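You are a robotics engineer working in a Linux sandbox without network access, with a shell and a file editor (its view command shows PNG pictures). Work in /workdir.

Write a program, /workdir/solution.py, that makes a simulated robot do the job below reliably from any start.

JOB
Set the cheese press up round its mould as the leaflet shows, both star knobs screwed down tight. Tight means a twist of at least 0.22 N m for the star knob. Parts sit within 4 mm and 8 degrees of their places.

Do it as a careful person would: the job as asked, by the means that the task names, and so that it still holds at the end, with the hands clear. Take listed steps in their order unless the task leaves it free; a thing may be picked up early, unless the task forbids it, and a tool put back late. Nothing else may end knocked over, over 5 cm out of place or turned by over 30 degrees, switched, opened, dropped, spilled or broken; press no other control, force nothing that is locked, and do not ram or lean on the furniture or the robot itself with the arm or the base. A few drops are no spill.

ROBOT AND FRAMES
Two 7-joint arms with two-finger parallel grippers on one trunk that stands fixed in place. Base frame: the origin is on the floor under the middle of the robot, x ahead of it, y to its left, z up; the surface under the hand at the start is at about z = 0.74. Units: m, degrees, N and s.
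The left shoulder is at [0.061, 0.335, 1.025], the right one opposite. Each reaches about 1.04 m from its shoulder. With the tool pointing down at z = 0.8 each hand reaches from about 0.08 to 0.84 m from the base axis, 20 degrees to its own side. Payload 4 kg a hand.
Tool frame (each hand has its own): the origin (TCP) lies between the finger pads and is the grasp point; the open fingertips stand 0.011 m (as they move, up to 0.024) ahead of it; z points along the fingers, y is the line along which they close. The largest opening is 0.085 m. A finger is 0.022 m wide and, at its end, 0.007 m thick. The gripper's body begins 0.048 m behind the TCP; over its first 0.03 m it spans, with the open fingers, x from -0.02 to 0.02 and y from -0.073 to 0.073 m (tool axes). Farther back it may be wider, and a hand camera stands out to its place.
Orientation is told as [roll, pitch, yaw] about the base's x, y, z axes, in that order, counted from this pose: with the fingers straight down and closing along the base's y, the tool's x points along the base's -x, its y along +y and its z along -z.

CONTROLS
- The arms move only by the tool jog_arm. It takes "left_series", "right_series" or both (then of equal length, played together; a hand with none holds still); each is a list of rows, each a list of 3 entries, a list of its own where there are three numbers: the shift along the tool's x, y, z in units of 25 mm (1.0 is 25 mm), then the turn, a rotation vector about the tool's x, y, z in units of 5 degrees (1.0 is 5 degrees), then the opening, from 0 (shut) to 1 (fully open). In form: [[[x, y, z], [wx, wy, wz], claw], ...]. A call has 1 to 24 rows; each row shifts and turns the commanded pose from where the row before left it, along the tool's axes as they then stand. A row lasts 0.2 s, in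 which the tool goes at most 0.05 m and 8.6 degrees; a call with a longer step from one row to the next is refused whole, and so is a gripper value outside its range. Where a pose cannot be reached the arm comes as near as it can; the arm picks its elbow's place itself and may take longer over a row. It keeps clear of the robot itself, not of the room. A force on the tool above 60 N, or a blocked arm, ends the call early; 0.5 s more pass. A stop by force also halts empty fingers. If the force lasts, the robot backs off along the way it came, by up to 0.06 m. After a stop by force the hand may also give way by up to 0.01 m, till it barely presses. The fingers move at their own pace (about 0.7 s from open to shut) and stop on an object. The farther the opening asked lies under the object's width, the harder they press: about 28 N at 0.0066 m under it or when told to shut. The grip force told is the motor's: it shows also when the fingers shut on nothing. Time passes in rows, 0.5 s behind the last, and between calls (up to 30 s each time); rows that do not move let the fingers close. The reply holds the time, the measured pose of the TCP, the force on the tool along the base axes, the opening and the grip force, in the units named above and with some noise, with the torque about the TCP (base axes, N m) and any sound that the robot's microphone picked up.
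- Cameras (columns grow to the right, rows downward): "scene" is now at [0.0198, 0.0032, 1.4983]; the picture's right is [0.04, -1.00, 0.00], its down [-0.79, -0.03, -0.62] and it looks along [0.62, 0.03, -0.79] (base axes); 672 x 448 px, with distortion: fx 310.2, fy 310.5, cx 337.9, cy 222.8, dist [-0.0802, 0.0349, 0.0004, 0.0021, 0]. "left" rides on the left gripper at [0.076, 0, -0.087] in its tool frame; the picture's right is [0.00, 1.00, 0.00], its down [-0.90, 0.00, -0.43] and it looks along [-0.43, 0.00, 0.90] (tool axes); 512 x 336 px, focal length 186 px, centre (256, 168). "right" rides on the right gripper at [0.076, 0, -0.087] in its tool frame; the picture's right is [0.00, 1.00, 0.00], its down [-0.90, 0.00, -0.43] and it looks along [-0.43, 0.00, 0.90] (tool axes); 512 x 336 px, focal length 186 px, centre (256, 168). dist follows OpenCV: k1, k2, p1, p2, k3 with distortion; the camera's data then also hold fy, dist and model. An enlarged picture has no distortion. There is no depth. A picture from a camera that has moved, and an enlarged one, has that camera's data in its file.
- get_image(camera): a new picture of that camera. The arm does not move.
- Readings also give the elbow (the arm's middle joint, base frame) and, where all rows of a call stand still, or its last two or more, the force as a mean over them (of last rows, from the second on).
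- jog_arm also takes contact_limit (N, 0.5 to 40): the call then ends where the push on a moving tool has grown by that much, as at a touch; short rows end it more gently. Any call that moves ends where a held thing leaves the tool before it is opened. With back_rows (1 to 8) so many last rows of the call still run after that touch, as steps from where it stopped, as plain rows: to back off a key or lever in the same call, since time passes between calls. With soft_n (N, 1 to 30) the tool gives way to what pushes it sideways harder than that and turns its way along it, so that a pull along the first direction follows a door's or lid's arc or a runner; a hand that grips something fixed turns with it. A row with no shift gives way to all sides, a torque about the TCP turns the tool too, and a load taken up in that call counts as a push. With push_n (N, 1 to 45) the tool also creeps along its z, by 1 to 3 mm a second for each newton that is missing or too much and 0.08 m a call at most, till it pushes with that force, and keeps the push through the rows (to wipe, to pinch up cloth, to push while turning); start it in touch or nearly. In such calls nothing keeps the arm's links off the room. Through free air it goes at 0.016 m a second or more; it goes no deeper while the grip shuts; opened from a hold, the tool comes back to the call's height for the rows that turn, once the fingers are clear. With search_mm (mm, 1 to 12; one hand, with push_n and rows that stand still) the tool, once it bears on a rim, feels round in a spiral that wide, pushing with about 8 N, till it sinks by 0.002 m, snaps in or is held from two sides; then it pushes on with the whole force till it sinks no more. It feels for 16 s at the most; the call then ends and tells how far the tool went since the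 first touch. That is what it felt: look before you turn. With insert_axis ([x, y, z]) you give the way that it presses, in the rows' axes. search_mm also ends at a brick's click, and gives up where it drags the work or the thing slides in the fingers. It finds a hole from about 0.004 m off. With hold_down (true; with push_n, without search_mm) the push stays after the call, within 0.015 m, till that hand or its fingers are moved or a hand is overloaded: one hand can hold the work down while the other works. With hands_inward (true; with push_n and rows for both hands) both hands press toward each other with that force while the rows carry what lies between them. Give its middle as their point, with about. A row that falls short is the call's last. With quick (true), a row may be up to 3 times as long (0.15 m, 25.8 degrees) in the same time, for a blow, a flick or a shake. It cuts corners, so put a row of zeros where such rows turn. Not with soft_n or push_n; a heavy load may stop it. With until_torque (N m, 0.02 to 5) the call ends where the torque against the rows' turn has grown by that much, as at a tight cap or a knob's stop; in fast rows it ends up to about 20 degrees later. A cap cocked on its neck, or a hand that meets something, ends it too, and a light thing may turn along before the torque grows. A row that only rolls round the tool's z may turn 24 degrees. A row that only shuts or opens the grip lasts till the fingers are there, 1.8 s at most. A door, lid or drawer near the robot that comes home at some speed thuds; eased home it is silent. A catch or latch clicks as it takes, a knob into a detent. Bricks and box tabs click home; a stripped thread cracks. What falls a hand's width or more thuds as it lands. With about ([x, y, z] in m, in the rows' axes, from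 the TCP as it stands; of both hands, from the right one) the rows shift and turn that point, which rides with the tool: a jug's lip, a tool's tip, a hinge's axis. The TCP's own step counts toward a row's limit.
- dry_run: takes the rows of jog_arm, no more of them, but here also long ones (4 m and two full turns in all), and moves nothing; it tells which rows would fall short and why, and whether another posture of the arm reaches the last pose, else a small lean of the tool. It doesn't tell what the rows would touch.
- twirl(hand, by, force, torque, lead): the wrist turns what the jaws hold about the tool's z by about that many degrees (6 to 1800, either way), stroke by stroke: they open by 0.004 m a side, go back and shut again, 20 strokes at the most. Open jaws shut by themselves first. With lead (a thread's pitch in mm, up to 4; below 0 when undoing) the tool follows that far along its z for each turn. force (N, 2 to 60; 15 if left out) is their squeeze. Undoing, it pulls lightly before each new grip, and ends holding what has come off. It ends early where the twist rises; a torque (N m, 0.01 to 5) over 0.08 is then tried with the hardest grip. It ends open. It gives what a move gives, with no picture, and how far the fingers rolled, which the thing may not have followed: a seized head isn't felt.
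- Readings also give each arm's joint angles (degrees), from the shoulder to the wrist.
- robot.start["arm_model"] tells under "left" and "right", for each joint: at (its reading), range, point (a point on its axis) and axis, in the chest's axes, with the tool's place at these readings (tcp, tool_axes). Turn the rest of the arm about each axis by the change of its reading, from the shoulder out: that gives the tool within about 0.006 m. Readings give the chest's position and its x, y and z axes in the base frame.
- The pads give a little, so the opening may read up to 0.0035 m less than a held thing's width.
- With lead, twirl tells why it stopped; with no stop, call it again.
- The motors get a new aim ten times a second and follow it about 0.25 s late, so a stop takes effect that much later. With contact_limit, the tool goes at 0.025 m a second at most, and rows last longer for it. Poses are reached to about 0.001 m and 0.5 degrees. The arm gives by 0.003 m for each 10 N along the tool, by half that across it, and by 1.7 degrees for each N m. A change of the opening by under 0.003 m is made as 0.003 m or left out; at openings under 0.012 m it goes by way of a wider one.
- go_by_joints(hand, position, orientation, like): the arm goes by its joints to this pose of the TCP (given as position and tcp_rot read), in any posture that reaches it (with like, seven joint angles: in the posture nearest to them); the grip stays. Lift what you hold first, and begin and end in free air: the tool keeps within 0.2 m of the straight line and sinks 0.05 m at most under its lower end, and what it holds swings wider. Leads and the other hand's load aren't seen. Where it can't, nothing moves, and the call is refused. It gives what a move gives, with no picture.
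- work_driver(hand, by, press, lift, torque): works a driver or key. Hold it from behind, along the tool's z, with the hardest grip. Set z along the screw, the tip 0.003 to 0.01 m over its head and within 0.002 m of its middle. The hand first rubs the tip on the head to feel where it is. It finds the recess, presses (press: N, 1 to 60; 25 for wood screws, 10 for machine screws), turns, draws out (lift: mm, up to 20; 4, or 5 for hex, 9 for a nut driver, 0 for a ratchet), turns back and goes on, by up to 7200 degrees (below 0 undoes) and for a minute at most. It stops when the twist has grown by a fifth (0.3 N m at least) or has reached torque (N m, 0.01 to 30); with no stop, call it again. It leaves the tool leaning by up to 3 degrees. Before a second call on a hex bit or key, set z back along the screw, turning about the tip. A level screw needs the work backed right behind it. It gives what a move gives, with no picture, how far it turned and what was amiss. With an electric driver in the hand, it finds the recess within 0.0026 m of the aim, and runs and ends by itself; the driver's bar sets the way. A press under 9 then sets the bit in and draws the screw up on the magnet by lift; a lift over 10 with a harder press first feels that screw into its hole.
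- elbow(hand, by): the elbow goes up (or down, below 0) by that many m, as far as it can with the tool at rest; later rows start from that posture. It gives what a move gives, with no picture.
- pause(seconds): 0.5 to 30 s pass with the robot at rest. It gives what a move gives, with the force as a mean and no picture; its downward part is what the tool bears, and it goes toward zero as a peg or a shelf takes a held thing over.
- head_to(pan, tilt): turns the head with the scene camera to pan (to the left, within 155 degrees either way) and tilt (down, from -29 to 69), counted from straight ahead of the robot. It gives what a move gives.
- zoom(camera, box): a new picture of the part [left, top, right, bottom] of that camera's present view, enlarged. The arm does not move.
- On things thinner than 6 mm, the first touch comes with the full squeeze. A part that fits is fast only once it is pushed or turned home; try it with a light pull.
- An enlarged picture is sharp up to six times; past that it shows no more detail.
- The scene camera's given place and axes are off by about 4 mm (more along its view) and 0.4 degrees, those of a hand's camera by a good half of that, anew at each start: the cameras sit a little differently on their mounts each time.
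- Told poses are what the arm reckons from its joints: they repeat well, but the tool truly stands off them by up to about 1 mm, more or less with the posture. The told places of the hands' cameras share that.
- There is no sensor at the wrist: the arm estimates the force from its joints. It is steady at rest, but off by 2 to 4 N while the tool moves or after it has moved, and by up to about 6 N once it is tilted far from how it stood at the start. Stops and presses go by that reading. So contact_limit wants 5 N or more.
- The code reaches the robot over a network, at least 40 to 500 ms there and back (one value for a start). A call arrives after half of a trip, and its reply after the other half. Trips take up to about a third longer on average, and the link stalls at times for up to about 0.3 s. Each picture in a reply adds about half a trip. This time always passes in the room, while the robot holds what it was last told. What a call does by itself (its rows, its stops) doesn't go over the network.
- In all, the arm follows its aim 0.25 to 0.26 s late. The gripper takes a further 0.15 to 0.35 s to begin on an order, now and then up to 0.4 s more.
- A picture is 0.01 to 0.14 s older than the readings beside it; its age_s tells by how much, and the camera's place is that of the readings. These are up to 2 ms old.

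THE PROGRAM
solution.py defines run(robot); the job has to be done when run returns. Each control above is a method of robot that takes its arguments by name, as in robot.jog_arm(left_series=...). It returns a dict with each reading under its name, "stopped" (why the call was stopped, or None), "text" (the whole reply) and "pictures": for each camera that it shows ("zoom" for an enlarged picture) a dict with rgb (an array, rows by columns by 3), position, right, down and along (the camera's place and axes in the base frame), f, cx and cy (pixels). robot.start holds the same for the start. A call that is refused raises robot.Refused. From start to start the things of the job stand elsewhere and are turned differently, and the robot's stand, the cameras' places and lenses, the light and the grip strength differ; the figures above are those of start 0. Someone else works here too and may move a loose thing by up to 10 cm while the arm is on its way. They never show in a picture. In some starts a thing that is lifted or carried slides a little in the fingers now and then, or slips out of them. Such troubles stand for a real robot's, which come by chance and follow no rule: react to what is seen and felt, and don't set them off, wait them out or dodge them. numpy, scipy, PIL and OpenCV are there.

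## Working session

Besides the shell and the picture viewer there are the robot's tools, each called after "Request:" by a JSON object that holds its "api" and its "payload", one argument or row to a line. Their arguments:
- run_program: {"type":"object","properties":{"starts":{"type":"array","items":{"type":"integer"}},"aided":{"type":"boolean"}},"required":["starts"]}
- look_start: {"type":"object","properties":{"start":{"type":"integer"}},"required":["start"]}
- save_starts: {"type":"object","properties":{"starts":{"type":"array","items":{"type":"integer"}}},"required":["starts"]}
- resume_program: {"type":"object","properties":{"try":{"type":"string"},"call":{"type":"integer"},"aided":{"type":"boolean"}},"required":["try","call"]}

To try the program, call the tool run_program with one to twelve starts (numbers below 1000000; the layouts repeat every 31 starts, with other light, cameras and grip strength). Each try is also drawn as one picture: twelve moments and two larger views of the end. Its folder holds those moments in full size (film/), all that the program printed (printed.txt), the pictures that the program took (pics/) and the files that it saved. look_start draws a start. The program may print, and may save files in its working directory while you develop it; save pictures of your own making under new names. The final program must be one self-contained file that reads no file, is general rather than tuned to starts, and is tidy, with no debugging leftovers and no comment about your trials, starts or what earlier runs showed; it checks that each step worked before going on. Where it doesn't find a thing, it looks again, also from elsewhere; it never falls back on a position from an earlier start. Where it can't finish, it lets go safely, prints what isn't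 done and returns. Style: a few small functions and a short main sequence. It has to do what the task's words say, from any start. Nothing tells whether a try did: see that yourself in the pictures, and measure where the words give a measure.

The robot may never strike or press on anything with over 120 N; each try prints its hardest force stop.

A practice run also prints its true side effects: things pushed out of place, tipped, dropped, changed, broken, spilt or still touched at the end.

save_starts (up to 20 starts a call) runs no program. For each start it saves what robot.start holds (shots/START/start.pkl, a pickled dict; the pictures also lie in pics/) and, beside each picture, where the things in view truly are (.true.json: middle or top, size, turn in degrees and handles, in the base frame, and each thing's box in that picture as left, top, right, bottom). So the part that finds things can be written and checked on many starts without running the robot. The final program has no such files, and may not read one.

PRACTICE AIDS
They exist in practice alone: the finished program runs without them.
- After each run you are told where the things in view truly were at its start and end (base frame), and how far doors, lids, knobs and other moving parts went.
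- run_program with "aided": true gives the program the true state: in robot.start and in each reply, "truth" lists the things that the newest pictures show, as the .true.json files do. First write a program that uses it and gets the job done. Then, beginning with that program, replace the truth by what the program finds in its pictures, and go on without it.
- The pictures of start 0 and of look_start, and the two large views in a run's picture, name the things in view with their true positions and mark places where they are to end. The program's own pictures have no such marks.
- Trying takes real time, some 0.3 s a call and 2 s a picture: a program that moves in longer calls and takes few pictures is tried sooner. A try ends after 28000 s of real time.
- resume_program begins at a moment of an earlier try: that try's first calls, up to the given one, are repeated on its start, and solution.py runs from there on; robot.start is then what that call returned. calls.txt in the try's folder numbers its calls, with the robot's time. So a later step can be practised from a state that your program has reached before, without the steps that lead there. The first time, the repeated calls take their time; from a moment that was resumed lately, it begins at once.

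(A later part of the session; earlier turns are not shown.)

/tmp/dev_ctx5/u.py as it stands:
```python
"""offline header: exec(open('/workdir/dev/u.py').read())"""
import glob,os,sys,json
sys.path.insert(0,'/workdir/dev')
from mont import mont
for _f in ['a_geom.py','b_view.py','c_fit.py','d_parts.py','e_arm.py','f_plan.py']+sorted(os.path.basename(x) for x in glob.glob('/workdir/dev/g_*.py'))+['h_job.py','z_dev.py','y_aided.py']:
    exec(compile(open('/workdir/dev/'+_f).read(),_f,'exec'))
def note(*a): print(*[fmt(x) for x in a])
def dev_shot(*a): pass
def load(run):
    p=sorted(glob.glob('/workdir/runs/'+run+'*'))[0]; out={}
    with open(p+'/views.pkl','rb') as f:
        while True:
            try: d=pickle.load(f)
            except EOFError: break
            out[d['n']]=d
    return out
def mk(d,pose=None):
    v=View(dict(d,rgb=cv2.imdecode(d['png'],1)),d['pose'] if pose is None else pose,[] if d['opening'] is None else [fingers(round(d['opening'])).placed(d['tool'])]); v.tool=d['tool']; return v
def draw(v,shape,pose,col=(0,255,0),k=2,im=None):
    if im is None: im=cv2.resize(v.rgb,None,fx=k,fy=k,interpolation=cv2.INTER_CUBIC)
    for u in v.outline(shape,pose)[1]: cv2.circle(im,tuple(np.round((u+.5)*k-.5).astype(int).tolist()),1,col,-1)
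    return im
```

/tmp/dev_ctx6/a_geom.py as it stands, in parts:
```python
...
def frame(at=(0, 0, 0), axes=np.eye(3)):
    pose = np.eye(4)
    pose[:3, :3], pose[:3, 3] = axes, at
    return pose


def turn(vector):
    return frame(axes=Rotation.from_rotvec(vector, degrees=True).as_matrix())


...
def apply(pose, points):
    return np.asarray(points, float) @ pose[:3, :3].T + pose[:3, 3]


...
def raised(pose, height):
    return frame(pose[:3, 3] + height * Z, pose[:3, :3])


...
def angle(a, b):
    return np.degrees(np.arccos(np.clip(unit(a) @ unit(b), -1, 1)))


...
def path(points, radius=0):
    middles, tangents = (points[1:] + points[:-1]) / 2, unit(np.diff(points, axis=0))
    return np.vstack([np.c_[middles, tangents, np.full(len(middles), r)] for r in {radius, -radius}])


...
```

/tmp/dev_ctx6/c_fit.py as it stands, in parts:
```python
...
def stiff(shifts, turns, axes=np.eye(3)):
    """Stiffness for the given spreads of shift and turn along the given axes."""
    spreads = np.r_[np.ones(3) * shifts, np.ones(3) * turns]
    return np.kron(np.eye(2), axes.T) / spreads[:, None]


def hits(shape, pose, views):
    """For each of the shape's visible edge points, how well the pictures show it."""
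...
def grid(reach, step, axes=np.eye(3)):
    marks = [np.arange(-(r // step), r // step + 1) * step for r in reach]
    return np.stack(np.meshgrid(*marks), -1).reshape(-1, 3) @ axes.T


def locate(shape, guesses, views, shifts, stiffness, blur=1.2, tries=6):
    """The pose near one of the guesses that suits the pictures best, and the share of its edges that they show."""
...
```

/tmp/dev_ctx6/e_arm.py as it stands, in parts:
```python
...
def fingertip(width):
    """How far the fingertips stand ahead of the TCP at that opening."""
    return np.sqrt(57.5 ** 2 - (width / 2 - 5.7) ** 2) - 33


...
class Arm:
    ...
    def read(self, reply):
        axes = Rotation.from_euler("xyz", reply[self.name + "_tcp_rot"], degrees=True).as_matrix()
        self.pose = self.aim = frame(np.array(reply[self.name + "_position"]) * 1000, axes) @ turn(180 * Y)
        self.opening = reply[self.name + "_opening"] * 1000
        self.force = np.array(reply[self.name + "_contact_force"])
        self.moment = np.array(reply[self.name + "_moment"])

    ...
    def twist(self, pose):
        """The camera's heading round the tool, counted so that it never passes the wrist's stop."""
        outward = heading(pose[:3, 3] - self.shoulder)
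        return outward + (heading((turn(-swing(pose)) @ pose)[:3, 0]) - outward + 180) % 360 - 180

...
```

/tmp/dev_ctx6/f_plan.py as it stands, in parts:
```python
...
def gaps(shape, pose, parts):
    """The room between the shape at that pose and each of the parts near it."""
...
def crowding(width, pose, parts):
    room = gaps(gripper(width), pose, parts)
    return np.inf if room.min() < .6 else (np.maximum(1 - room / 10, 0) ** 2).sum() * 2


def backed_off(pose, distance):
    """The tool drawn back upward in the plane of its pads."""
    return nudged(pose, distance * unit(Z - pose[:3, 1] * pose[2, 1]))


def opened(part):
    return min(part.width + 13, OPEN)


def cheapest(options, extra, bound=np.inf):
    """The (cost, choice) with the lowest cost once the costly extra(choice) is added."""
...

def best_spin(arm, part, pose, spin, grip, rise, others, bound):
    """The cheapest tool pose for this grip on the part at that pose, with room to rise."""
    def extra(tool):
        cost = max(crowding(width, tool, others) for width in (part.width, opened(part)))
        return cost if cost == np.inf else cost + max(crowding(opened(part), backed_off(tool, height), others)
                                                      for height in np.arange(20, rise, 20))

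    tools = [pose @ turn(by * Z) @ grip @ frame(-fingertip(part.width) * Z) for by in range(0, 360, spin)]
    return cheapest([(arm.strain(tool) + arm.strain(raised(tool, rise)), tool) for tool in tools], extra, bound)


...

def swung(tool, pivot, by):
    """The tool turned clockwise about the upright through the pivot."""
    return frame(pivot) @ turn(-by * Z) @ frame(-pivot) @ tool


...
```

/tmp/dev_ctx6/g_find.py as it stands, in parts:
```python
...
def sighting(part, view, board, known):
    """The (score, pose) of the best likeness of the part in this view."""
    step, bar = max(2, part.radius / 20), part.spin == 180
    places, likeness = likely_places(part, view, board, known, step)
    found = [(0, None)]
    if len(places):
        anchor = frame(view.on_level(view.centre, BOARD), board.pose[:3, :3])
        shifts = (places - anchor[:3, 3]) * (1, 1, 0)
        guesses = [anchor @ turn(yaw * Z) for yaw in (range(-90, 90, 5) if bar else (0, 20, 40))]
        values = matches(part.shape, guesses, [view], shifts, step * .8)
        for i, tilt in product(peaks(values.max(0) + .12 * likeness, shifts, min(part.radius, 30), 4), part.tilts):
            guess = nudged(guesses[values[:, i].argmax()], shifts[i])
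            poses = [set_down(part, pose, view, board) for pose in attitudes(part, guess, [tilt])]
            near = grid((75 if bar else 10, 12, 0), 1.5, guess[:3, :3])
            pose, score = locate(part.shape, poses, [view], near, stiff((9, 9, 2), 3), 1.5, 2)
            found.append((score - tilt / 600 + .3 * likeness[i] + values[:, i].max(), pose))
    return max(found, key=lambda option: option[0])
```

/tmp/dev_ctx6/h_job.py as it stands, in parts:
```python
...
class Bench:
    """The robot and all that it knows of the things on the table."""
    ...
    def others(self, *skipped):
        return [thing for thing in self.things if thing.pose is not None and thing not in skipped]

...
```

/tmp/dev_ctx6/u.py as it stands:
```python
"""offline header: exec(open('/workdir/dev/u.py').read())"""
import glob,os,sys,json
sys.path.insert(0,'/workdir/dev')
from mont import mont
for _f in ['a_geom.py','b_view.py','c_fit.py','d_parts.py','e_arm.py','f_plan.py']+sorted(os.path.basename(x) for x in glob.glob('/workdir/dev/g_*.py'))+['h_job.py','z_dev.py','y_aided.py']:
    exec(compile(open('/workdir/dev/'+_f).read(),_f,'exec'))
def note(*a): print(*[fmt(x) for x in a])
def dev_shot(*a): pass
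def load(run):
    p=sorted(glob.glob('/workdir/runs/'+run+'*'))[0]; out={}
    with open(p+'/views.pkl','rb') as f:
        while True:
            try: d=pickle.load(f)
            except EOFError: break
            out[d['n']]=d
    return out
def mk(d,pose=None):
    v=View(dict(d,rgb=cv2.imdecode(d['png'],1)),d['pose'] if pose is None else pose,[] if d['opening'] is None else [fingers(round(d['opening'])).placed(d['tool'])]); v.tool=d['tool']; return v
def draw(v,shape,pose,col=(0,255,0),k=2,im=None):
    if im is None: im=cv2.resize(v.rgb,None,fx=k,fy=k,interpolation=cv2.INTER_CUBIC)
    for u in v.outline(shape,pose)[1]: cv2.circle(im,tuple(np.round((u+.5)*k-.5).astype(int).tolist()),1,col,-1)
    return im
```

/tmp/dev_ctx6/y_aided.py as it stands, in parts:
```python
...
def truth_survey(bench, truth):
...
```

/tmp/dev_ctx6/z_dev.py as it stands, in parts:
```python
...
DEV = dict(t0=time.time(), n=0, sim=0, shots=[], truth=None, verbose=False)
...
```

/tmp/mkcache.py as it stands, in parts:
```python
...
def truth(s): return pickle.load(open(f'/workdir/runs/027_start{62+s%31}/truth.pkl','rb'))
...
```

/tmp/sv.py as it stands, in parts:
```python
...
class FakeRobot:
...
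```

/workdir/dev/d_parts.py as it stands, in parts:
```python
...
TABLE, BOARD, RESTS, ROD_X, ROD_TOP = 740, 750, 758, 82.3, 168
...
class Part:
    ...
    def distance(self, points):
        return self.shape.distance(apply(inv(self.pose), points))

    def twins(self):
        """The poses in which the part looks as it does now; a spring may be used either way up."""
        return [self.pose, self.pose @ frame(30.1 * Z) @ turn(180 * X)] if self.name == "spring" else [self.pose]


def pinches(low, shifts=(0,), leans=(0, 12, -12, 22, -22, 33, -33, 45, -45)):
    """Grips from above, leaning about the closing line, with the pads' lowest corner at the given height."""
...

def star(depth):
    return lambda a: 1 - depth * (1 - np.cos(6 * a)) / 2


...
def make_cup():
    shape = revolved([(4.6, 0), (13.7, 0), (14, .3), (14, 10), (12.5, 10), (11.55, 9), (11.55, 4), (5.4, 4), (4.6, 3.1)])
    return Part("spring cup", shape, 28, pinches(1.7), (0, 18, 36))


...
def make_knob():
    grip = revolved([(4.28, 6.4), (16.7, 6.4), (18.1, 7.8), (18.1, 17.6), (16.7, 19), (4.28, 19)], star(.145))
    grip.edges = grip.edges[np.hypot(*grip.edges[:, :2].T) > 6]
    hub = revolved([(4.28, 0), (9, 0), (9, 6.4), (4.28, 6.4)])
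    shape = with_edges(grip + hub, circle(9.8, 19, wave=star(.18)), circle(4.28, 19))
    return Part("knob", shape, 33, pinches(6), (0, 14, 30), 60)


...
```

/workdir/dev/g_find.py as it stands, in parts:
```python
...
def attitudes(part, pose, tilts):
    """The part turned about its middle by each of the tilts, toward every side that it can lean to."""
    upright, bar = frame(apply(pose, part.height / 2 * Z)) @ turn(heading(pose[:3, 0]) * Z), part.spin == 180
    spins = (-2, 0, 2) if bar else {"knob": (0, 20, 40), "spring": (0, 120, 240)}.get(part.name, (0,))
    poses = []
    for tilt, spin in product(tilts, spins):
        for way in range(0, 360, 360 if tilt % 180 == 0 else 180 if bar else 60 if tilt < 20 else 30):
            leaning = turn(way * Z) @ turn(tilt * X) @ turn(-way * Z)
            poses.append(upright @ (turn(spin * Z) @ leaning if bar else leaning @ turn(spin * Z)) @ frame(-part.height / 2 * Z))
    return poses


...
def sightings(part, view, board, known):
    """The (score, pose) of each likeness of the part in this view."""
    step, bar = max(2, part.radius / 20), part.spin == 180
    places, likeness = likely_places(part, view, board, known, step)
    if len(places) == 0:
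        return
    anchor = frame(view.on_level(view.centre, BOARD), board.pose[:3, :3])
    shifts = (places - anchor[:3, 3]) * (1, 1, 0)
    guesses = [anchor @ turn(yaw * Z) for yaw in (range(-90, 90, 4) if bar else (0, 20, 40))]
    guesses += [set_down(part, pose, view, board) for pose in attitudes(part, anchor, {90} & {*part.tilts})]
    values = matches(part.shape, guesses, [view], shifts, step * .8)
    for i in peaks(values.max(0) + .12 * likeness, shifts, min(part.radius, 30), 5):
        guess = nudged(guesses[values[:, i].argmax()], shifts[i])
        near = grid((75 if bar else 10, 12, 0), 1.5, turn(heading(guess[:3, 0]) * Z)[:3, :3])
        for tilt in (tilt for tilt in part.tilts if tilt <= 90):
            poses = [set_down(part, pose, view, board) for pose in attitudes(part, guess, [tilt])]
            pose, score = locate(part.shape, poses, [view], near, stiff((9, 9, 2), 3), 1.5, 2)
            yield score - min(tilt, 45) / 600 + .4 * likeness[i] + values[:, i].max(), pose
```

```bash
cd /workdir; python3 - <<'EOF'
s=open('dev/g_find.py').read()
s=s.replace("spins = (-2, 0, 2) if bar else","spins = sorted(range(-12, 13, 2), key=abs) if bar else")
s=s.replace("range(-90, 90, 4) if bar","range(-90, 90, 5) if bar")
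s=s.replace("near = grid((75 if bar else 10, 12, 0), 1.5,","near = grid((75, 18, 0) if bar else (10, 12, 0), 1.5,")
s=s.replace("min(part.radius, 30), 5):","min(part.radius, 30), 4):")
open('dev/g_find.py','w').write(s)
EOF
OMP_NUM_THREADS=1 timeout 570 python3 /tmp/sv.py 016 026_start36 027_start66 027_start67 026_start42
```

```text
016_start0 off [-1.6 -5.7] t 41
016_start1 off [ 4.2 -0.6] t 40
   pin err [ 0. -1. -0.] dyaw 0 tilt 1/0 score 0.80 margin 0.11 at [0.536, -0.233, 0.782]
016_start11 off [-0.8 -0.1] t 40
   pin err [ 2. -1. -1.] dyaw 0 tilt 3/0 score 0.79 margin 0.08 at [0.69, -0.1, 0.782]
016_start2 off [-5.3  1.2] t 39
016_start3 off [-2.5  6.7] t 39
   mould err [-11.   1.   9.] dyaw 0 tilt 3/0 score 1.13 margin 0.39 at [0.722, -0.245, 0.765]
016_start4 off [-4.5  2.8] t 40
016_start5 off [-4.1 -2.5] t 42
016_start6 off [-5.2 -2.1] t 40
016_start7 off [-1.5 -0.1] t 43
016_start8 off [ 1.8 -2.6] t 41
016_start9 off [-7.8 -7.7] t 40
026_start36 off [ 0.4 -4. ] t 41
026_start42 off [-5.4  1.8] t 40
027_start66 off [-5.5  1.5] t 39
027_start67 off [-6.  -1.8] t 41
   knob err [-10.   4.   8.] dyaw 0 tilt 10/12 score 0.92 margin 0.44 at [0.688, -0.331, 0.751]
```

```bash
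cd /workdir
python3 - <<'EOF'
s=open('dev/g_find.py').read()
s+='''

def identify(part, views):
    """The part's pose, whichever way up it rests, and the share of its edges that the close views show."""
    def evidence(fit):
        seen = hits(part.shape, fit[0], views)
        return (seen - .3).sum() - .02 * len(seen) * angle(fit[0][:3, 2], Z) / 90

    pose = max((locate(part.shape, attitudes(part, part.pose, [tilt]), views, grid((15, 12, 9), 1.5), stiff(10, 8), 1.5, 3)
                for tilt in part.tilts), key=evidence)[0]
    spins = {"knob": range(0, 60, 12), "spring": range(0, 360, 30)}.get(part.name, [0])
    ends = [pose, part.upended(pose)] if 90 in part.tilts and part.name != "spring" else [pose]
    fits = [locate(part.shape, [end @ turn(spin * Z) for spin in spins], views, grid((2, 2, 8), .7, end[:3, :3]),
                   stiff(10, (10, 10, 5)), .8) for end in ends]
    note("  ends", [(round(float(angle(f[0][:3, 2], Z))), round(float(f[1]), 2), round(float(evidence(f)))) for f in fits])  #DEV
    return max(fits, key=evidence)
'''
open('dev/g_find.py','w').write(s)
s=open('dev/d_parts.py').read()
s=s.replace('''    def twins(self):
        """The poses in which the part looks as it does now; a spring may be used either way up."""
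        return [self.pose, self.pose @ frame(30.1 * Z) @ turn(180 * X)] if self.name == "spring" else [self.pose]
''','''    def upended(self, pose):
        return pose @ frame((30.1 if self.name == "spring" else self.height) * Z) @ turn(180 * X)

    def twins(self):
        """The poses in which the part looks as it does now; a spring may be used either way up."""
        return [self.pose, self.upended(self.pose)] if self.name == "spring" else [self.pose]
''')
s=s.replace('pinches(1.7), (0, 18, 36))','pinches(1.7), (0, 18, 36, 90))').replace('pinches(6), (0, 14, 30), 60)','pinches(6), (0, 14, 30, 90), 60)')
open('dev/d_parts.py','w').write(s)
EOF
cat > /tmp/id.py <<'EOF'
exec(open('/tmp/sv.py').read().split("def prep")[0])
b=Bench(FakeRobot())
def one(job):
    run,ds,name=job; t0=time.process_time()
    p=copy(next(t for t in b.things if t.name==name)); views=[mk(d) for d in ds]
    old=ds[0]['fits'][0]; true=ds[0]['tag'][4:]; q=next(t for t in b.things if t.name==true)
    p.pose=frame(apply(old,q.height/2*Z)-p.height/2*Z+(5,-4,2))
    out=[]; globals()['note']=lambda *a: out.append(str(a[1]))
    pose,sc=identify(p,views)
    return f"{run[4:]} v{ds[0]['n']} {true:12s} as {name:12s} old tilt {angle(old[:3,2],Z):.0f} -> {angle(pose[:3,2],Z):.0f} d {np.linalg.norm(apply(pose,p.height/2*Z)-apply(old,q.height/2*Z)):.1f} {out[0]} t{time.process_time()-t0:.0f}"
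jobs=[]
for r in sorted(glob.glob('/workdir/runs/026_*')):
    r=os.path.basename(r); D=load(r); S=[d for d in D.values() if d['tag'].startswith('see')]
    while S:
        ds=[d for d in S if np.allclose(d['fits'][0],S[0]['fits'][0])]; S=S[len(ds):]
        n=ds[0]['tag'][4:]
        if n in sys.argv[1].split(','): jobs.append((r,ds,sys.argv[2] if len(sys.argv)>2 else n))
with Pool(2) as p:
    for o in p.imap(one,jobs): print(o,flush=True)
EOF
OMP_NUM_THREADS=1 timeout 570 python3 /tmp/id.py "mould,pusher block,spring cup,pin,knob"
```

```text
start31 v14 mould        as mould        old tilt 0 -> 0 d 0.0 [(0, 0.63, 224), (180, 0.87, 207)] t3
start31 v26 pusher block as pusher block old tilt 1 -> 1 d 0.0 [(1, 0.48, 63), (179, 0.28, -37)] t5
start31 v30 pusher block as pusher block old tilt 90 -> 90 d 0.1 [(90, 0.58, 93), (90, 0.57, 116)] t4
start31 v33 pusher block as pusher block old tilt 90 -> 90 d 0.1 [(90, 0.56, 87), (90, 0.56, 111)] t3
start31 v38 pusher block as pusher block old tilt 15 -> 90 d 8.5 [(90, 0.32, 1), (89, 0.29, -11)] t4
start31 v41 pusher block as pusher block old tilt 90 -> 11 d 1.4 [(11, 0.24, -24), (168, 0.17, -112)] t3
start31 v46 pusher block as pusher block old tilt 27 -> 89 d 12.1 [(89, 0.33, 3), (91, 0.31, -4)] t4
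start31 v49 pusher block as pusher block old tilt 90 -> 90 d 0.2 [(90, 0.52, 72), (90, 0.53, 97)] t3
start32 v12 mould        as mould        old tilt 0 -> 0 d 0.0 [(0, 0.61, 209), (180, 0.72, 151)] t2
start32 v24 pusher block as pusher block old tilt 0 -> 0 d 0.0 [(0, 0.52, 83), (180, 0.32, -11)] t4
start32 v42 spring cup   as spring cup   old tilt 0 -> 0 d 0.0 [(0, 0.62, 220), (179, 0.46, 52)] t4
start32 v49 spring cup   as spring cup   old tilt 0 -> 0 d 0.0 [(0, 0.69, 271), (179, 0.51, 72)] t4
start32 v75 pin          as pin          old tilt 0 -> 0 d 0.0 [(0, 0.64, 179), (180, 0.41, 36)] t2
start32 v89 knob         as knob         old tilt 0 -> 1 d 0.0 [(1, 0.52, 106), (180, 0.33, -4)] t8
start32 v96 knob         as knob         old tilt 0 -> 0 d 0.0 [(0, 0.62, 156), (179, 0.39, 27)] t8
start32 v167 knob         as knob         old tilt 32 -> 7 d 24.0 [(7, 0.12, -63), (175, 0.13, -86)] t6
start32 v169 knob         as knob         old tilt 29 -> 4 d 8.2 [(4, 0.1, -96), (171, 0.11, -122)] t6
start32 v172 knob         as knob         old tilt 26 -> 12 d 30.1 [(12, 0.24, -9), (164, 0.21, -23)] t3
start32 v176 knob         as knob         old tilt 3 -> 30 d 6.9 [(30, 0.18, -63), (151, 0.18, -85)] t7
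start32 v179 knob         as knob         old tilt 28 -> 3 d 18.7 [(3, 0.16, -29), (178, 0.12, -53)] t3
start32 v183 knob         as knob         old tilt 3 -> 31 d 6.9 [(31, 0.16, -71), (148, 0.19, -84)] t6
start32 v186 knob         as knob         old tilt 14 -> 95 d 19.5 [(95, 0.33, 6), (85, 0.22, -56)] t7
start33 v10 mould        as mould        old tilt 0 -> 0 d 0.0 [(0, 0.63, 221), (180, 0.86, 203)] t2
start33 v22 pusher block as pusher block old tilt 1 -> 1 d 0.6 [(1, 0.52, 80), (179, 0.31, -20)] t4
start33 v36 spring cup   as spring cup   old tilt 0 -> 1 d 0.0 [(1, 0.65, 242), (179, 0.5, 66)] t3
start33 v43 spring cup   as spring cup   old tilt 2 -> 2 d 0.0 [(2, 0.57, 184), (175, 0.39, 23)] t3
start34 v10 mould        as mould        old tilt 0 -> 0 d 0.0 [(0, 0.61, 211), (180, 0.77, 169)] t2
start34 v22 pusher block as pusher block old tilt 1 -> 1 d 0.0 [(1, 0.5, 71), (179, 0.3, -26)] t4
start34 v36 spring cup   as spring cup   old tilt 1 -> 1 d 0.0 [(1, 0.66, 250), (179, 0.49, 62)] t4
start34 v43 spring cup   as spring cup   old tilt 0 -> 0 d 0.0 [(0, 0.71, 284), (179, 0.53, 79)] t4
start34 v79 pin          as pin          old tilt 0 -> 0 d 0.0 [(0, 0.53, 125), (179, 0.39, 26)] t2
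start34 v87 pin          as pin          old tilt 0 -> 0 d 0.0 [(0, 0.58, 149), (180, 0.41, 38)] t2
start34 v97 knob         as knob         old tilt 1 -> 1 d 0.0 [(1, 0.58, 137), (179, 0.35, 6)] t7
start34 v104 knob         as knob         old tilt 0 -> 0 d 0.0 [(0, 0.57, 135), (180, 0.35, 4)] t7
start34 v118 knob         as knob         old tilt 0 -> 0 d 0.0 [(0, 0.6, 145), (179, 0.37, 15)] t7
start34 v120 knob         as knob         old tilt 1 -> 1 d 0.0 [(1, 0.59, 144), (180, 0.37, 15)] t7
start34 v129 knob         as knob         old tilt 0 -> 0 d 0.0 [(0, 0.59, 144), (180, 0.38, 22)] t8
start34 v131 knob         as knob         old tilt 1 -> 1 d 0.0 [(1, 0.59, 144), (180, 0.36, 11)] t8
start34 v140 knob         as knob         old tilt 0 -> 0 d 0.0 [(0, 0.55, 124), (179, 0.35, 4)] t7
start34 v142 knob         as knob         old tilt 0 -> 0 d 0.0 [(0, 0.59, 143), (180, 0.36, 12)] t8
start34 v188 knob         as knob         old tilt 14 -> 7 d 16.1 [(7, 0.25, -27), (172, 0.18, -92)] t8
start34 v190 knob         as knob         old tilt 16 -> 1 d 13.7 [(1, 0.55, 120), (179, 0.36, 9)] t8
start34 v193 knob         as knob         old tilt 29 -> 36 d 6.2 [(36, 0.19, -58), (147, 0.16, -95)] t8
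start34 v198 knob         as knob         old tilt 1 -> 22 d 5.0 [(22, 0.17, -62), (162, 0.17, -95)] t9
start34 v201 knob         as knob         old tilt 27 -> 148 d 9.8 [(34, 0.16, -72), (148, 0.21, -70)] t10
start34 v206 knob         as knob         old tilt 6 -> 27 d 7.4 [(27, 0.15, -73), (152, 0.18, -83)] t9
start34 v209 knob         as knob         old tilt 35 -> 4 d 5.7 [(4, 0.18, -59), (177, 0.17, -101)] t9
start36 v10 mould        as mould        old tilt 1 -> 1 d 0.0 [(1, 0.6, 202), (180, 0.72, 148)] t3
start36 v22 pusher block as pusher block old tilt 0 -> 0 d 0.0 [(0, 0.55, 92), (180, 0.32, -10)] t5
start42 v10 mould        as mould        old tilt 0 -> 0 d 0.0 [(0, 0.61, 210), (180, 0.78, 171)] t3
start42 v14 mould        as mould        old tilt 0 -> 0 d 0.0 [(0, 0.64, 229), (180, 0.74, 161)] t3
start42 v26 pusher block as pusher block old tilt 2 -> 2 d 0.3 [(2, 0.49, 58), (178, 0.28, -37)] t5
start42 v44 spring cup   as spring cup   old tilt 30 -> 30 d 0.0 [(30, 0.63, 215), (149, 0.47, 62)] t4
start42 v51 spring cup   as spring cup   old tilt 31 -> 31 d 0.0 [(31, 0.68, 248), (149, 0.51, 80)] t5
start42 v72 pin          as pin          old tilt 1 -> 1 d 0.2 [(1, 0.56, 137), (180, 0.45, 59)] t3
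start42 v88 knob         as knob         old tilt 0 -> 0 d 0.0 [(0, 0.63, 162), (179, 0.39, 28)] t9
start42 v95 knob         as knob         old tilt 0 -> 0 d 0.0 [(0, 0.59, 143), (179, 0.41, 41)] t10
start42 v156 knob         as knob         old tilt 1 -> 1 d 0.0 [(1, 0.61, 151), (179, 0.4, 36)] t8
start42 v168 knob         as knob         old tilt 33 -> 151 d 29.0 [(31, 0.29, -6), (151, 0.35, 3)] t4
start42 v172 knob         as knob         old tilt 19 -> 18 d 1.2 [(18, 0.16, -70), (163, 0.17, -97)] t9
start42 v175 knob         as knob         old tilt 34 -> 146 d 31.5 [(31, 0.29, -4), (146, 0.35, 4)] t4
start42 v179 knob         as knob         old tilt 20 -> 18 d 7.2 [(18, 0.17, -61), (164, 0.17, -97)] t8
start42 v182 knob         as knob         old tilt 30 -> 30 d 25.4 [(30, 0.29, -5), (152, 0.31, -7)] t4
```

```bash
cd /workdir; for n in base tray follower "pale bar" "dark bar" "spring [0-9]"; do echo "$n: $(grep -hE "inspect $n" runs/02[126]_*/log.txt | sed -E 's/.*inspect [a-z ]+ ([0-9.]+) .*/\1/' | sort | tr '\n' ' ')"; done; for n in tray mould follower pusher "pale bar" "spring cup" "spring [0-9]" pin "dark bar" knob; do echo "placed $n: $(grep -hE "placed $n" runs/02[26]_*/log.txt | sed -E 's/.*placed [a-z ]+ ([0-9.]+) .*/\1/' | sort | tr '\n' ' ')";  done; echo; grep -h "calibrated" runs/02[67]*/log.txt | awk '{print $6}' | sort | tr '\n' ' '; echo; grep -h "  base" runs/026*/log.txt | awk '{print $5}' | sort | sed -n '1~8p' | tr '\n' ' '; echo; grep -h "host base" runs/026*/log.txt | awk '{print $6}' | sort | tr '\n' ' '
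```

```text
base: 0.15 0.16 0.16 0.17 0.17 0.18 0.18 0.18 0.18 0.18 0.18 0.19 0.21 0.22 0.23 0.23 0.24 0.24 0.25 0.25 0.26 0.26 0.27 0.28 0.30 0.31 0.35 0.37 0.43 0.44 0.45 0.45 0.50 0.51 0.53 0.54 0.55 0.57 
tray: 0.53 0.56 0.57 0.58 0.59 0.60 0.61 0.62 0.67 
follower: 0.39 0.40 0.43 0.43 0.43 0.45 0.46 
pale bar: 0.22 0.22 0.22 0.23 0.23 0.24 0.26 0.62 0.64 0.65 0.79 0.86 
dark bar: 0.60 0.68 0.74 0.79 
spring [0-9]: 0.05 0.09 0.10 0.12 0.20 0.38 0.41 0.46 0.47 0.47 0.48 0.48 0.49 0.49 0.49 0.50 0.50 0.50 0.52 0.52 0.52 0.54 0.55 
placed tray: 0.63 0.64 0.65 0.66 0.68 0.71 0.71 
placed mould: 0.59 0.61 0.62 0.62 0.63 0.66 0.66 
placed follower: 0.54 0.57 0.57 0.59 0.60 0.61 0.66 
placed pusher: 0.50 0.66 0.66 0.68 0.69 0.70 
placed pale bar: 0.68 0.71 0.78 0.78 0.79 
placed spring cup: 0.73 0.75 0.75 0.76 0.80 0.82 0.82 0.82 0.83 0.83 
placed spring [0-9]: 0.41 0.42 0.43 0.44 0.48 0.50 0.51 0.52 0.52 
placed pin: 0.56 0.66 0.68 0.72 
placed dark bar: 0.65 0.66 0.67 0.68 
placed knob: 0.61 0.62 0.63 0.64 0.66 0.66 0.67 0.68 0.71 

0.88 0.88 0.88 0.88 0.88 0.88 0.88 0.89 0.89 0.89 0.89 0.89 0.89 0.90 0.90 0.90 0.90 0.90 0.90 0.90 0.90 0.90 0.90 0.90 0.90 0.90 0.91 0.91 0.91 0.91 0.91 0.91 0.91 0.91 0.92 0.92 
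0.09 0.30 0.41 0.48 0.51 0.54 0.56 0.62 0.66 0.69 0.71 
0.15 0.29 0.31 0.35 0.37 0.38 0.38 0.39 0.40 0.40 0.41 0.42 0.43 0.45 0.46 0.46 0.46 0.47 0.49 0.50 0.51 0.52 0.54 0.55 0.55 0.55 0.55 0.56 0.56 0.56 0.57 0.58 0.58 0.59 0.60 0.61 0.61 0.61 0.61 0.61 0.63 0.65 0.65 0.65 0.66 0.67 0.67 0.69 
```

```bash
cd /workdir; python3 - <<'EOF'
import re
s=open('dev/g_find.py').read()
s=s.replace("(seen - .3).sum()","(seen - .24).sum()")
open('dev/g_find.py','w').write(s)

s=open('dev/d_parts.py').read()
s=s.replace('(0, 14, 30, 90), 60)','(0, 14, 30, 90))')
s=s.replace('''def star(depth):''','''def side_pinches(part):
    """Grips across the part's middle, also from its side and from beneath, with which it can be turned over."""
    return [((6 - depth + abs(up)) / 4, frame((part.height / 2 + up) * Z) @ turn(side * lean * Y) @ turn(180 * X) @ frame(depth * Z))
            for side, lean, up, depth in product((1, -1), (45, 68, 90, 112, 135), (0, 3, -3), (6, 2.5))]


def star(depth):''')
open('dev/d_parts.py','w').write(s)

s=open('dev/f_plan.py').read()
i=s.index('def best_spin'); j=s.index('def swung')
s=s[:i]+'''def best_spin(arm, part, pose, grip, rise, others, bound):
    """The cheapest tool pose for this grip on the part at that pose, with room to rise."""
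    def extra(tool):
        cost = max(crowding(width, tool, others) for width in (part.width, opened(part)))
        return cost if cost == np.inf else cost + max(crowding(opened(part), backed_off(tool, height), others)
                                                      for height in np.arange(20, rise, 20))

    tools = [pose @ turn(by * Z) @ grip @ frame(-fingertip(part.width) * Z) for by in range(0, 360, part.spin) if bound > 0]
    return cheapest([(arm.strain(tool) + arm.strain(raised(tool, rise)), tool) for tool in tools], extra, bound)


def plan_carry(arms, part, grips, seats, rise, others):
    """The arm, the part's pose and the tool poses that bring it to one of the (cost, seat)s; None if there is no way."""
    best = np.inf, None
    for (cost, grip), arm, pose in product(sorted(grips, key=lambda g: g[0]), arms, part.twins()):
        cost += max(-arm.side * pose[1, 3], 0) / 100 + .5 * (arm is not arms[0])
        taking, take = best_spin(arm, part, pose, grip, 45, others, best[0] - cost)
        for extra, seat in seats if take is not None else ():
            putting, put = best_spin(arm, part, seat, grip, rise, others, best[0] - cost - taking - extra)
            if put is not None:
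                best = cost + taking + putting + extra, (arm, pose, take, put)
    note("plan", part.name, best[0], best[1] and (best[1][0].name, angle(best[1][2][:3, 2], -Z), angle(best[1][3][:3, 2], -Z), best[1][0].twist(best[1][2]), best[1][0].twist(best[1][3])))  #DEV
    return best[1]


def resting_places(arms, part, board, others):
    """The (cost, pose)s in which the part may be set down on the board: upright, or lying so that it is easy to take."""
    spots = apply(board.pose, grid((340, 100, 0), 20) + 10 * Z)
    spots = spots[board.distance(spots + 100 * Z) > 99.9]
    room = np.min([other.distance(spots + 10 * Z) for other in others if other is not board], axis=0)
    places = []
    for arm in arms:
        spot = spots[(np.minimum(room, 90) - np.linalg.norm(spots - (560, 250 * arm.side, BOARD), axis=1) / 8).argmax()]
        if part.name != "pin":
            places.append((0, frame(spot)))
        for way in range(0, 360, 30):
            middle = frame(spot + part.width / 2 * Z) @ turn(way * Z)
            strain = min(other.strain(middle @ turn(45 * Y) @ turn(180 * X) @ turn(flip * Z)) for other in arms for flip in (0, 180))
            places.append((8 + strain, middle @ turn(90 * Y) @ frame(-part.height / 2 * Z)))
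    return sorted(places, key=lambda place: place[0])


'''+s[j:]
open('dev/f_plan.py','w').write(s)
EOF
cat > /tmp/plan.py <<'EOF'
exec(open('/tmp/sv.py').read().split("def prep")[0])
def note(*a): pass
def one(job):
    lay,k,tilt,seed=job; rng=np.random.default_rng(seed); t0=time.process_time()
    b=Bench(FakeRobot()); truth_survey(b,pickle.load(open(f'/workdir/runs/027_start{62+lay}/truth.pkl','rb')))
    for st in b.steps[:k]: st.part.pose=st.seat(b.base)
    st=b.steps[k]; p=st.part; oth=b.others(p); src=p.middle
    for _ in range(200):
        xy=src[:2]+rng.uniform(-70,70,2); way=rng.uniform(0,360)
        z=BOARD if b.board.distance(np.r_[xy,BOARD-1])<0 else TABLE
        p.pose=frame((*xy,z+(p.width/2 if tilt==90 else p.height/2)+.2))@turn(way*Z)@turn(tilt*Y)@frame(-p.height/2*Z)
        if gaps(p.shape,p.pose,[o for o in oth if o is not b.board]).min()>3 and gaps(p.shape,p.pose,[b.board]).min()>-.5: break
    hist=[f"L{lay} {p.name} t{tilt} at {p.middle.round()} way {way:.0f}:"]
    for n in range(4):
        plan=plan_carry(b.arms,p,p.grips,[(0,st.seat(b.base))],st.mouth-st.z+30,oth)
        if plan: hist.append(f"carry {angle(plan[2][:3,2],-Z):.0f}/{angle(plan[3][:3,2],-Z):.0f}"); break
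        plan=plan_carry(b.arms,p,side_pinches(p),resting_places(b.arms,p,b.board,oth),45,oth)
        if not plan: hist.append("STUCK"); break
        arm,pose,take,put=plan; p.pose=put@inv(take)@pose
        hist.append(f"turn {angle(take[:3,2],-Z):.0f}/{angle(put[:3,2],-Z):.0f}->{angle(p.pose[:3,2],Z):.0f}")
    return " ".join(hist)+f" t{time.process_time()-t0:.0f}"
jobs=[(lay%12,k,tilt,lay*100+k) for k,tilt,n in eval(sys.argv[1]) for lay in range(0,5*n,5)]
with Pool(2) as p:
    for o in p.imap(one,jobs): print(o,flush=True)
EOF
OMP_NUM_THREADS=1 timeout 570 python3 /tmp/plan.py "[(3,90,8),(9,90,12),(8,90,8),(3,180,3),(5,180,4),(12,180,4),(1,90,3)]"
```

```text
L0 pusher block t90 at [719. 270. 770.] way 288: turn 0/0->90 carry 45/45 t3
L5 pusher block t90 at [759. 388. 770.] way 254: carry 47/45 t0
L10 pusher block t90 at [600. 235. 770.] way 178: carry 45/45 t0
L3 pusher block t90 at [699. 451. 760.] way 81: turn 0/0->90 carry 47/45 t3
L8 pusher block t90 at [759. 349. 760.] way 234: turn 45/45->0 carry 0/0 t3
L1 pusher block t90 at [675. 255. 770.] way 227: carry 45/45 t1
L6 pusher block t90 at [727. 250. 770.] way 207: carry 45/45 t1multiprocessing.pool.RemoteTraceback: 
"""
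Traceback (most recent call last):
  File "/tmp/plan.py", line 5, in one
    b=Bench(FakeRobot()); truth_survey(b,pickle.load(open(f'/workdir/runs/027_start{62+lay}/truth.pkl','rb')))
                          ~~~~~~~~~~~~^^^^^^^^^^^^^^^^^^^^^^^^^^^^^^^^^^^^^^^^^^^^^^^^^^^^^^^^^^^^^^^^^^^^^^^^
  File "y_aided.py", line 14, in truth_survey
    for n in range(4):
        ^^^^^^^^^^^^^^
ValueError: list.remove(x): x not in list
"""

The above exception was the direct cause of the following exception:

Traceback (most recent call last):
  File "/tmp/plan.py", line 24, in <module>
    for o in p.imap(one,jobs): print(o,flush=True)
             ~~~~~~^^^^^^^^^^
ValueError: list.remove(x): x not in list
```

```bash
cd /workdir; python3 - <<'EOF'
import pickle,collections
for l in range(62,74):
    T=pickle.load(open(f'runs/027_start{l}/truth.pkl','rb'))
    if len(T)!=16: print(l,len(T),collections.Counter(t['name'] for t in T))
EOF
sed -i 's/jobs=\[(lay%12,/jobs=[(lay%11,/' /tmp/plan.py; OMP_NUM_THREADS=1 timeout 570 python3 /tmp/plan.py "[(9,90,12),(8,90,8),(3,180,3),(5,180,4),(12,180,4),(1,90,3)]"
```

```text
62 15 Counter({'spring cup': 2, 'steel spring': 2, 'star knob': 2, 'cheese press base': 1, 'whey tray': 1, 'filled cheese mould': 1, 'blue follower disc': 1, 'pusher block': 1, 'pale pressure bar': 1, 'red gauge pin': 1, 'dark top bar': 1, 'grey parts board': 1})
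66 15 Counter({'spring cup': 2, 'steel spring': 2, 'star knob': 2, 'cheese press base': 1, 'whey tray': 1, 'filled cheese mould': 1, 'blue follower disc': 1, 'pusher block': 1, 'pale pressure bar': 1, 'red gauge pin': 1, 'dark top bar': 1, 'grey parts board': 1})
67 15 Counter({'spring cup': 2, 'steel spring': 2, 'star knob': 2, 'cheese press base': 1, 'whey tray': 1, 'filled cheese mould': 1, 'blue follower disc': 1, 'pusher block': 1, 'pale pressure bar': 1, 'red gauge pin': 1, 'dark top bar': 1, 'grey parts board': 1})
71 15 Counter({'spring cup': 2, 'steel spring': 2, 'star knob': 2, 'cheese press base': 1, 'whey tray': 1, 'filled cheese mould': 1, 'blue follower disc': 1, 'pusher block': 1, 'pale pressure bar': 1, 'red gauge pin': 1, 'dark top bar': 1, 'grey parts board': 1})
72 15 Counter({'spring cup': 2, 'steel spring': 2, 'star knob': 2, 'cheese press base': 1, 'whey tray': 1, 'filled cheese mould': 1, 'blue follower disc': 1, 'pusher block': 1, 'pale pressure bar': 1, 'red gauge pin': 1, 'dark top bar': 1, 'grey parts board': 1})
73 14 Counter({'spring cup': 2, 'steel spring': 2, 'star knob': 2, 'cheese press base': 1, 'whey tray': 1, 'filled cheese mould': 1, 'blue follower disc': 1, 'pusher block': 1, 'pale pressure bar': 1, 'red gauge pin': 1, 'dark top bar': 1})
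L0 pin t90 at [ 642. -230.  754.] way 217: carry 45/45 t0
L5 pin t90 at [ 636. -161.  754.] way 62: turn 0/0->90 carry 45/45 t6
L10 pin t90 at [ 478. -324.  754.] way 18: carry 45/45 t0
L4 pin t90 at [ 590. -114.  754.] way 251: carry 45/45 t0
L9 pin t90 at [ 544. -129.  754.] way 355: turn 0/0->90 carry 45/45 t8
L3 pin t90 at [ 514. -103.  754.] way 185: carry 45/45 t1
L8 pin t90 at [ 633. -191.  754.] way 273: carry 45/45 t0
L2 pin t90 at [ 519. -239.  754.] way 246: carry 45/45 t0
L7 pin t90 at [ 534. -172.  754.] way 242: turn 0/0->90 turn 0/0->90 carry 45/45 t18
L1 pin t90 at [ 492. -248.  754.] way 62: turn 0/0->90 carry 45/45 t9
L6 pin t90 at [ 554. -226.  754.] way 225: carry 45/45 t0
L0 pin t90 at [ 645. -152.  754.] way 163: carry 45/45 t1
L0 spring t90 at [ 605. -318.  761.] way 115: carry 45/45 t2
L5 spring t90 at [ 736. -307.  761.] way 191: carry 47/45 t1
L10 spring t90 at [ 593. -434.  761.] way 78: carry 45/45 t3
L4 spring t90 at [ 500. -181.  761.] way 18: carry 47/45 t1
L9 spring t90 at [ 628. -204.  761.] way 305: carry 45/45 t1
L3 spring t90 at [ 576. -396.  751.] way 200: carry 45/45 t1
L8 spring t90 at [ 768. -361.  751.] way 269: turn 26/22->90 carry 45/45 t7
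L2 spring t90 at [ 491. -267.  761.] way 295: carry 45/45 t2
L0 pusher block t180 at [719. 270. 767.] way 288: turn 45/45->90 carry 45/45 t3
L5 pusher block t180 at [759. 388. 767.] way 254: turn 45/45->90 carry 45/45 t3
L10 pusher block t180 at [600. 235. 767.] way 178: turn 45/45->90 carry 45/45 t4
L0 spring cup t180 at [524. 254. 755.] way 186: turn 45/45->90 turn 0/0->90 turn 0/0->90 turn 0/0->90 t24
L5 spring cup t180 at [736. 329. 755.] way 6: turn 45/45->90 turn 0/0->90 turn 0/0->90 turn 0/0->90 t22
L10 spring cup t180 at [ 483. -199.  755.] way 103: turn 45/45->90 turn 0/0->90 turn 0/0->90 turn 0/0->90 t23
L4 spring cup t180 at [549. 255. 755.] way 272: turn 45/45->90 turn 0/0->90 turn 0/0->90 turn 0/0->90 t16
L0 knob t180 at [ 498. -348.  760.] way 68: turn 45/45->90 carry 45/45 t4
L5 knob t180 at [ 643. -268.  760.] way 13: turn 45/45->90 carry 45/45 t4
L10 knob t180 at [ 522. -441.  760.] way 86: turn 45/45->90 turn 0/0->90 turn 0/0->90 turn 0/0->90 t19
L4 knob t180 at [ 634. -302.  760.] way 315: turn 45/45->90 carry 45/45 t4
L0 mould t90 at [ 743. -221.  785.] way 152: carry 45/45 t1
L5 mould t90 at [ 812. -121.  785.] way 306: turn 26/22->90 carry 45/45 t3
L10 mould t90 at [ 680. -354.  785.] way 72: turn 0/15->90 carry 47/45 t4
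```

```bash
cd /workdir; python3 - <<'EOF'
s=open('dev/f_plan.py').read()
s=s.replace('''            strain = min(other.strain(middle @ turn(45 * Y) @ turn(180 * X) @ turn(flip * Z)) for other in arms for flip in (0, 180))
            places.append((8 + strain, middle @ turn(90 * Y) @ frame(-part.height / 2 * Z)))''','''            tools = [middle @ turn(45 * Y) @ turn(180 * X) @ turn(flip * Z) @ frame(-45 * Z) for flip in (0, 180)]
            awkward = min(arm.strain(tool) + 3 * crowding(opened(part), tool, others) for tool in tools)
            places.append((8 + awkward, middle @ turn(90 * Y) @ frame(-part.height / 2 * Z)))''')
open('dev/f_plan.py','w').write(s)
s=open('dev/d_parts.py').read()
s=s.replace('pinches(1.7), (0, 18, 36, 90))','pinches(1.7, (0, 3)), (0, 18, 36, 90))')
s=s.replace('pinches(6), (0, 14, 30, 90))','pinches(6, (0, 3)), (0, 14, 30, 90))')
open('dev/d_parts.py','w').write(s)
EOF
OMP_NUM_THREADS=1 timeout 570 python3 /tmp/plan.py "[(9,90,11),(5,180,6),(12,180,6),(3,90,6),(7,90,4)]"
```

```text
L0 pin t90 at [ 642. -230.  754.] way 217: carry 45/45 t0
L5 pin t90 at [ 636. -161.  754.] way 62: turn 0/0->90 carry 45/45 t6
L10 pin t90 at [ 478. -324.  754.] way 18: carry 45/45 t0
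L4 pin t90 at [ 590. -114.  754.] way 251: carry 45/45 t0
L9 pin t90 at [ 544. -129.  754.] way 355: turn 0/0->90 carry 45/45 t8
L3 pin t90 at [ 514. -103.  754.] way 185: carry 45/45 t1
L8 pin t90 at [ 633. -191.  754.] way 273: carry 45/45 t0
L2 pin t90 at [ 519. -239.  754.] way 246: carry 45/45 t0
L7 pin t90 at [ 534. -172.  754.] way 242: turn 0/0->90 carry 45/45 t10
L1 pin t90 at [ 492. -248.  754.] way 62: turn 0/0->90 carry 45/45 t8
L6 pin t90 at [ 554. -226.  754.] way 225: carry 45/45 t0
L0 spring cup t180 at [524. 254. 755.] way 186: turn 45/45->90 carry 45/45 t5
L5 spring cup t180 at [736. 329. 755.] way 6: turn 45/45->90 carry 45/45 t3
L10 spring cup t180 at [ 483. -199.  755.] way 103: turn 45/45->90 carry 45/45 t7
L4 spring cup t180 at [549. 255. 755.] way 272: turn 45/47->90 turn 0/0->90 carry 45/45 t10
L9 spring cup t180 at [532. -91. 755.] way 290: turn 45/45->90 carry 45/45 t6
L3 spring cup t180 at [406. 419. 755.] way 296: turn 45/45->90 carry 45/45 t3
L0 knob t180 at [ 498. -348.  760.] way 68: turn 45/45->90 carry 45/45 t3
L5 knob t180 at [ 643. -268.  760.] way 13: turn 45/45->90 carry 45/45 t3
L10 knob t180 at [ 522. -441.  760.] way 86: turn 45/47->90 carry 45/45 t4
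L4 knob t180 at [ 634. -302.  760.] way 315: turn 45/45->90 carry 45/45 t3
L9 knob t180 at [ 587. -414.  750.] way 129: turn 45/45->90 carry 45/45 t2
L3 knob t180 at [ 509. -361.  750.] way 322: turn 45/47->90 carry 45/45 t4
L0 pusher block t90 at [719. 270. 770.] way 288: turn 0/0->90 carry 45/45 t2
L5 pusher block t90 at [759. 388. 770.] way 254: carry 47/45 t0
L10 pusher block t90 at [600. 235. 770.] way 178: carry 45/45 t0
L4 pusher block t90 at [860. 370. 760.] way 81: turn 30/0->90 carry 45/45 t2
L9 pusher block t90 at [754. 431. 760.] way 234: turn 45/45->0 carry 0/0 t2
L3 pusher block t90 at [600. 469. 760.] way 227: turn 47/45->0 carry 0/0 t3
L0 spring t90 at [616. 345. 761.] way 279: carry 45/45 t2
L5 spring t90 at [629. 368. 761.] way 215: carry 45/45 t0
L10 spring t90 at [482.  78. 761.] way 129: turn 0/0->90 carry 45/45 t12
L4 spring t90 at [621. 256. 761.] way 239: carry 45/45 t1f_plan.py:58: RuntimeWarning: invalid value encountered in scalar subtract
  putting, put = best_spin(arm, part, seat, grip, rise, others, best[0] - cost - taking - extra)
```

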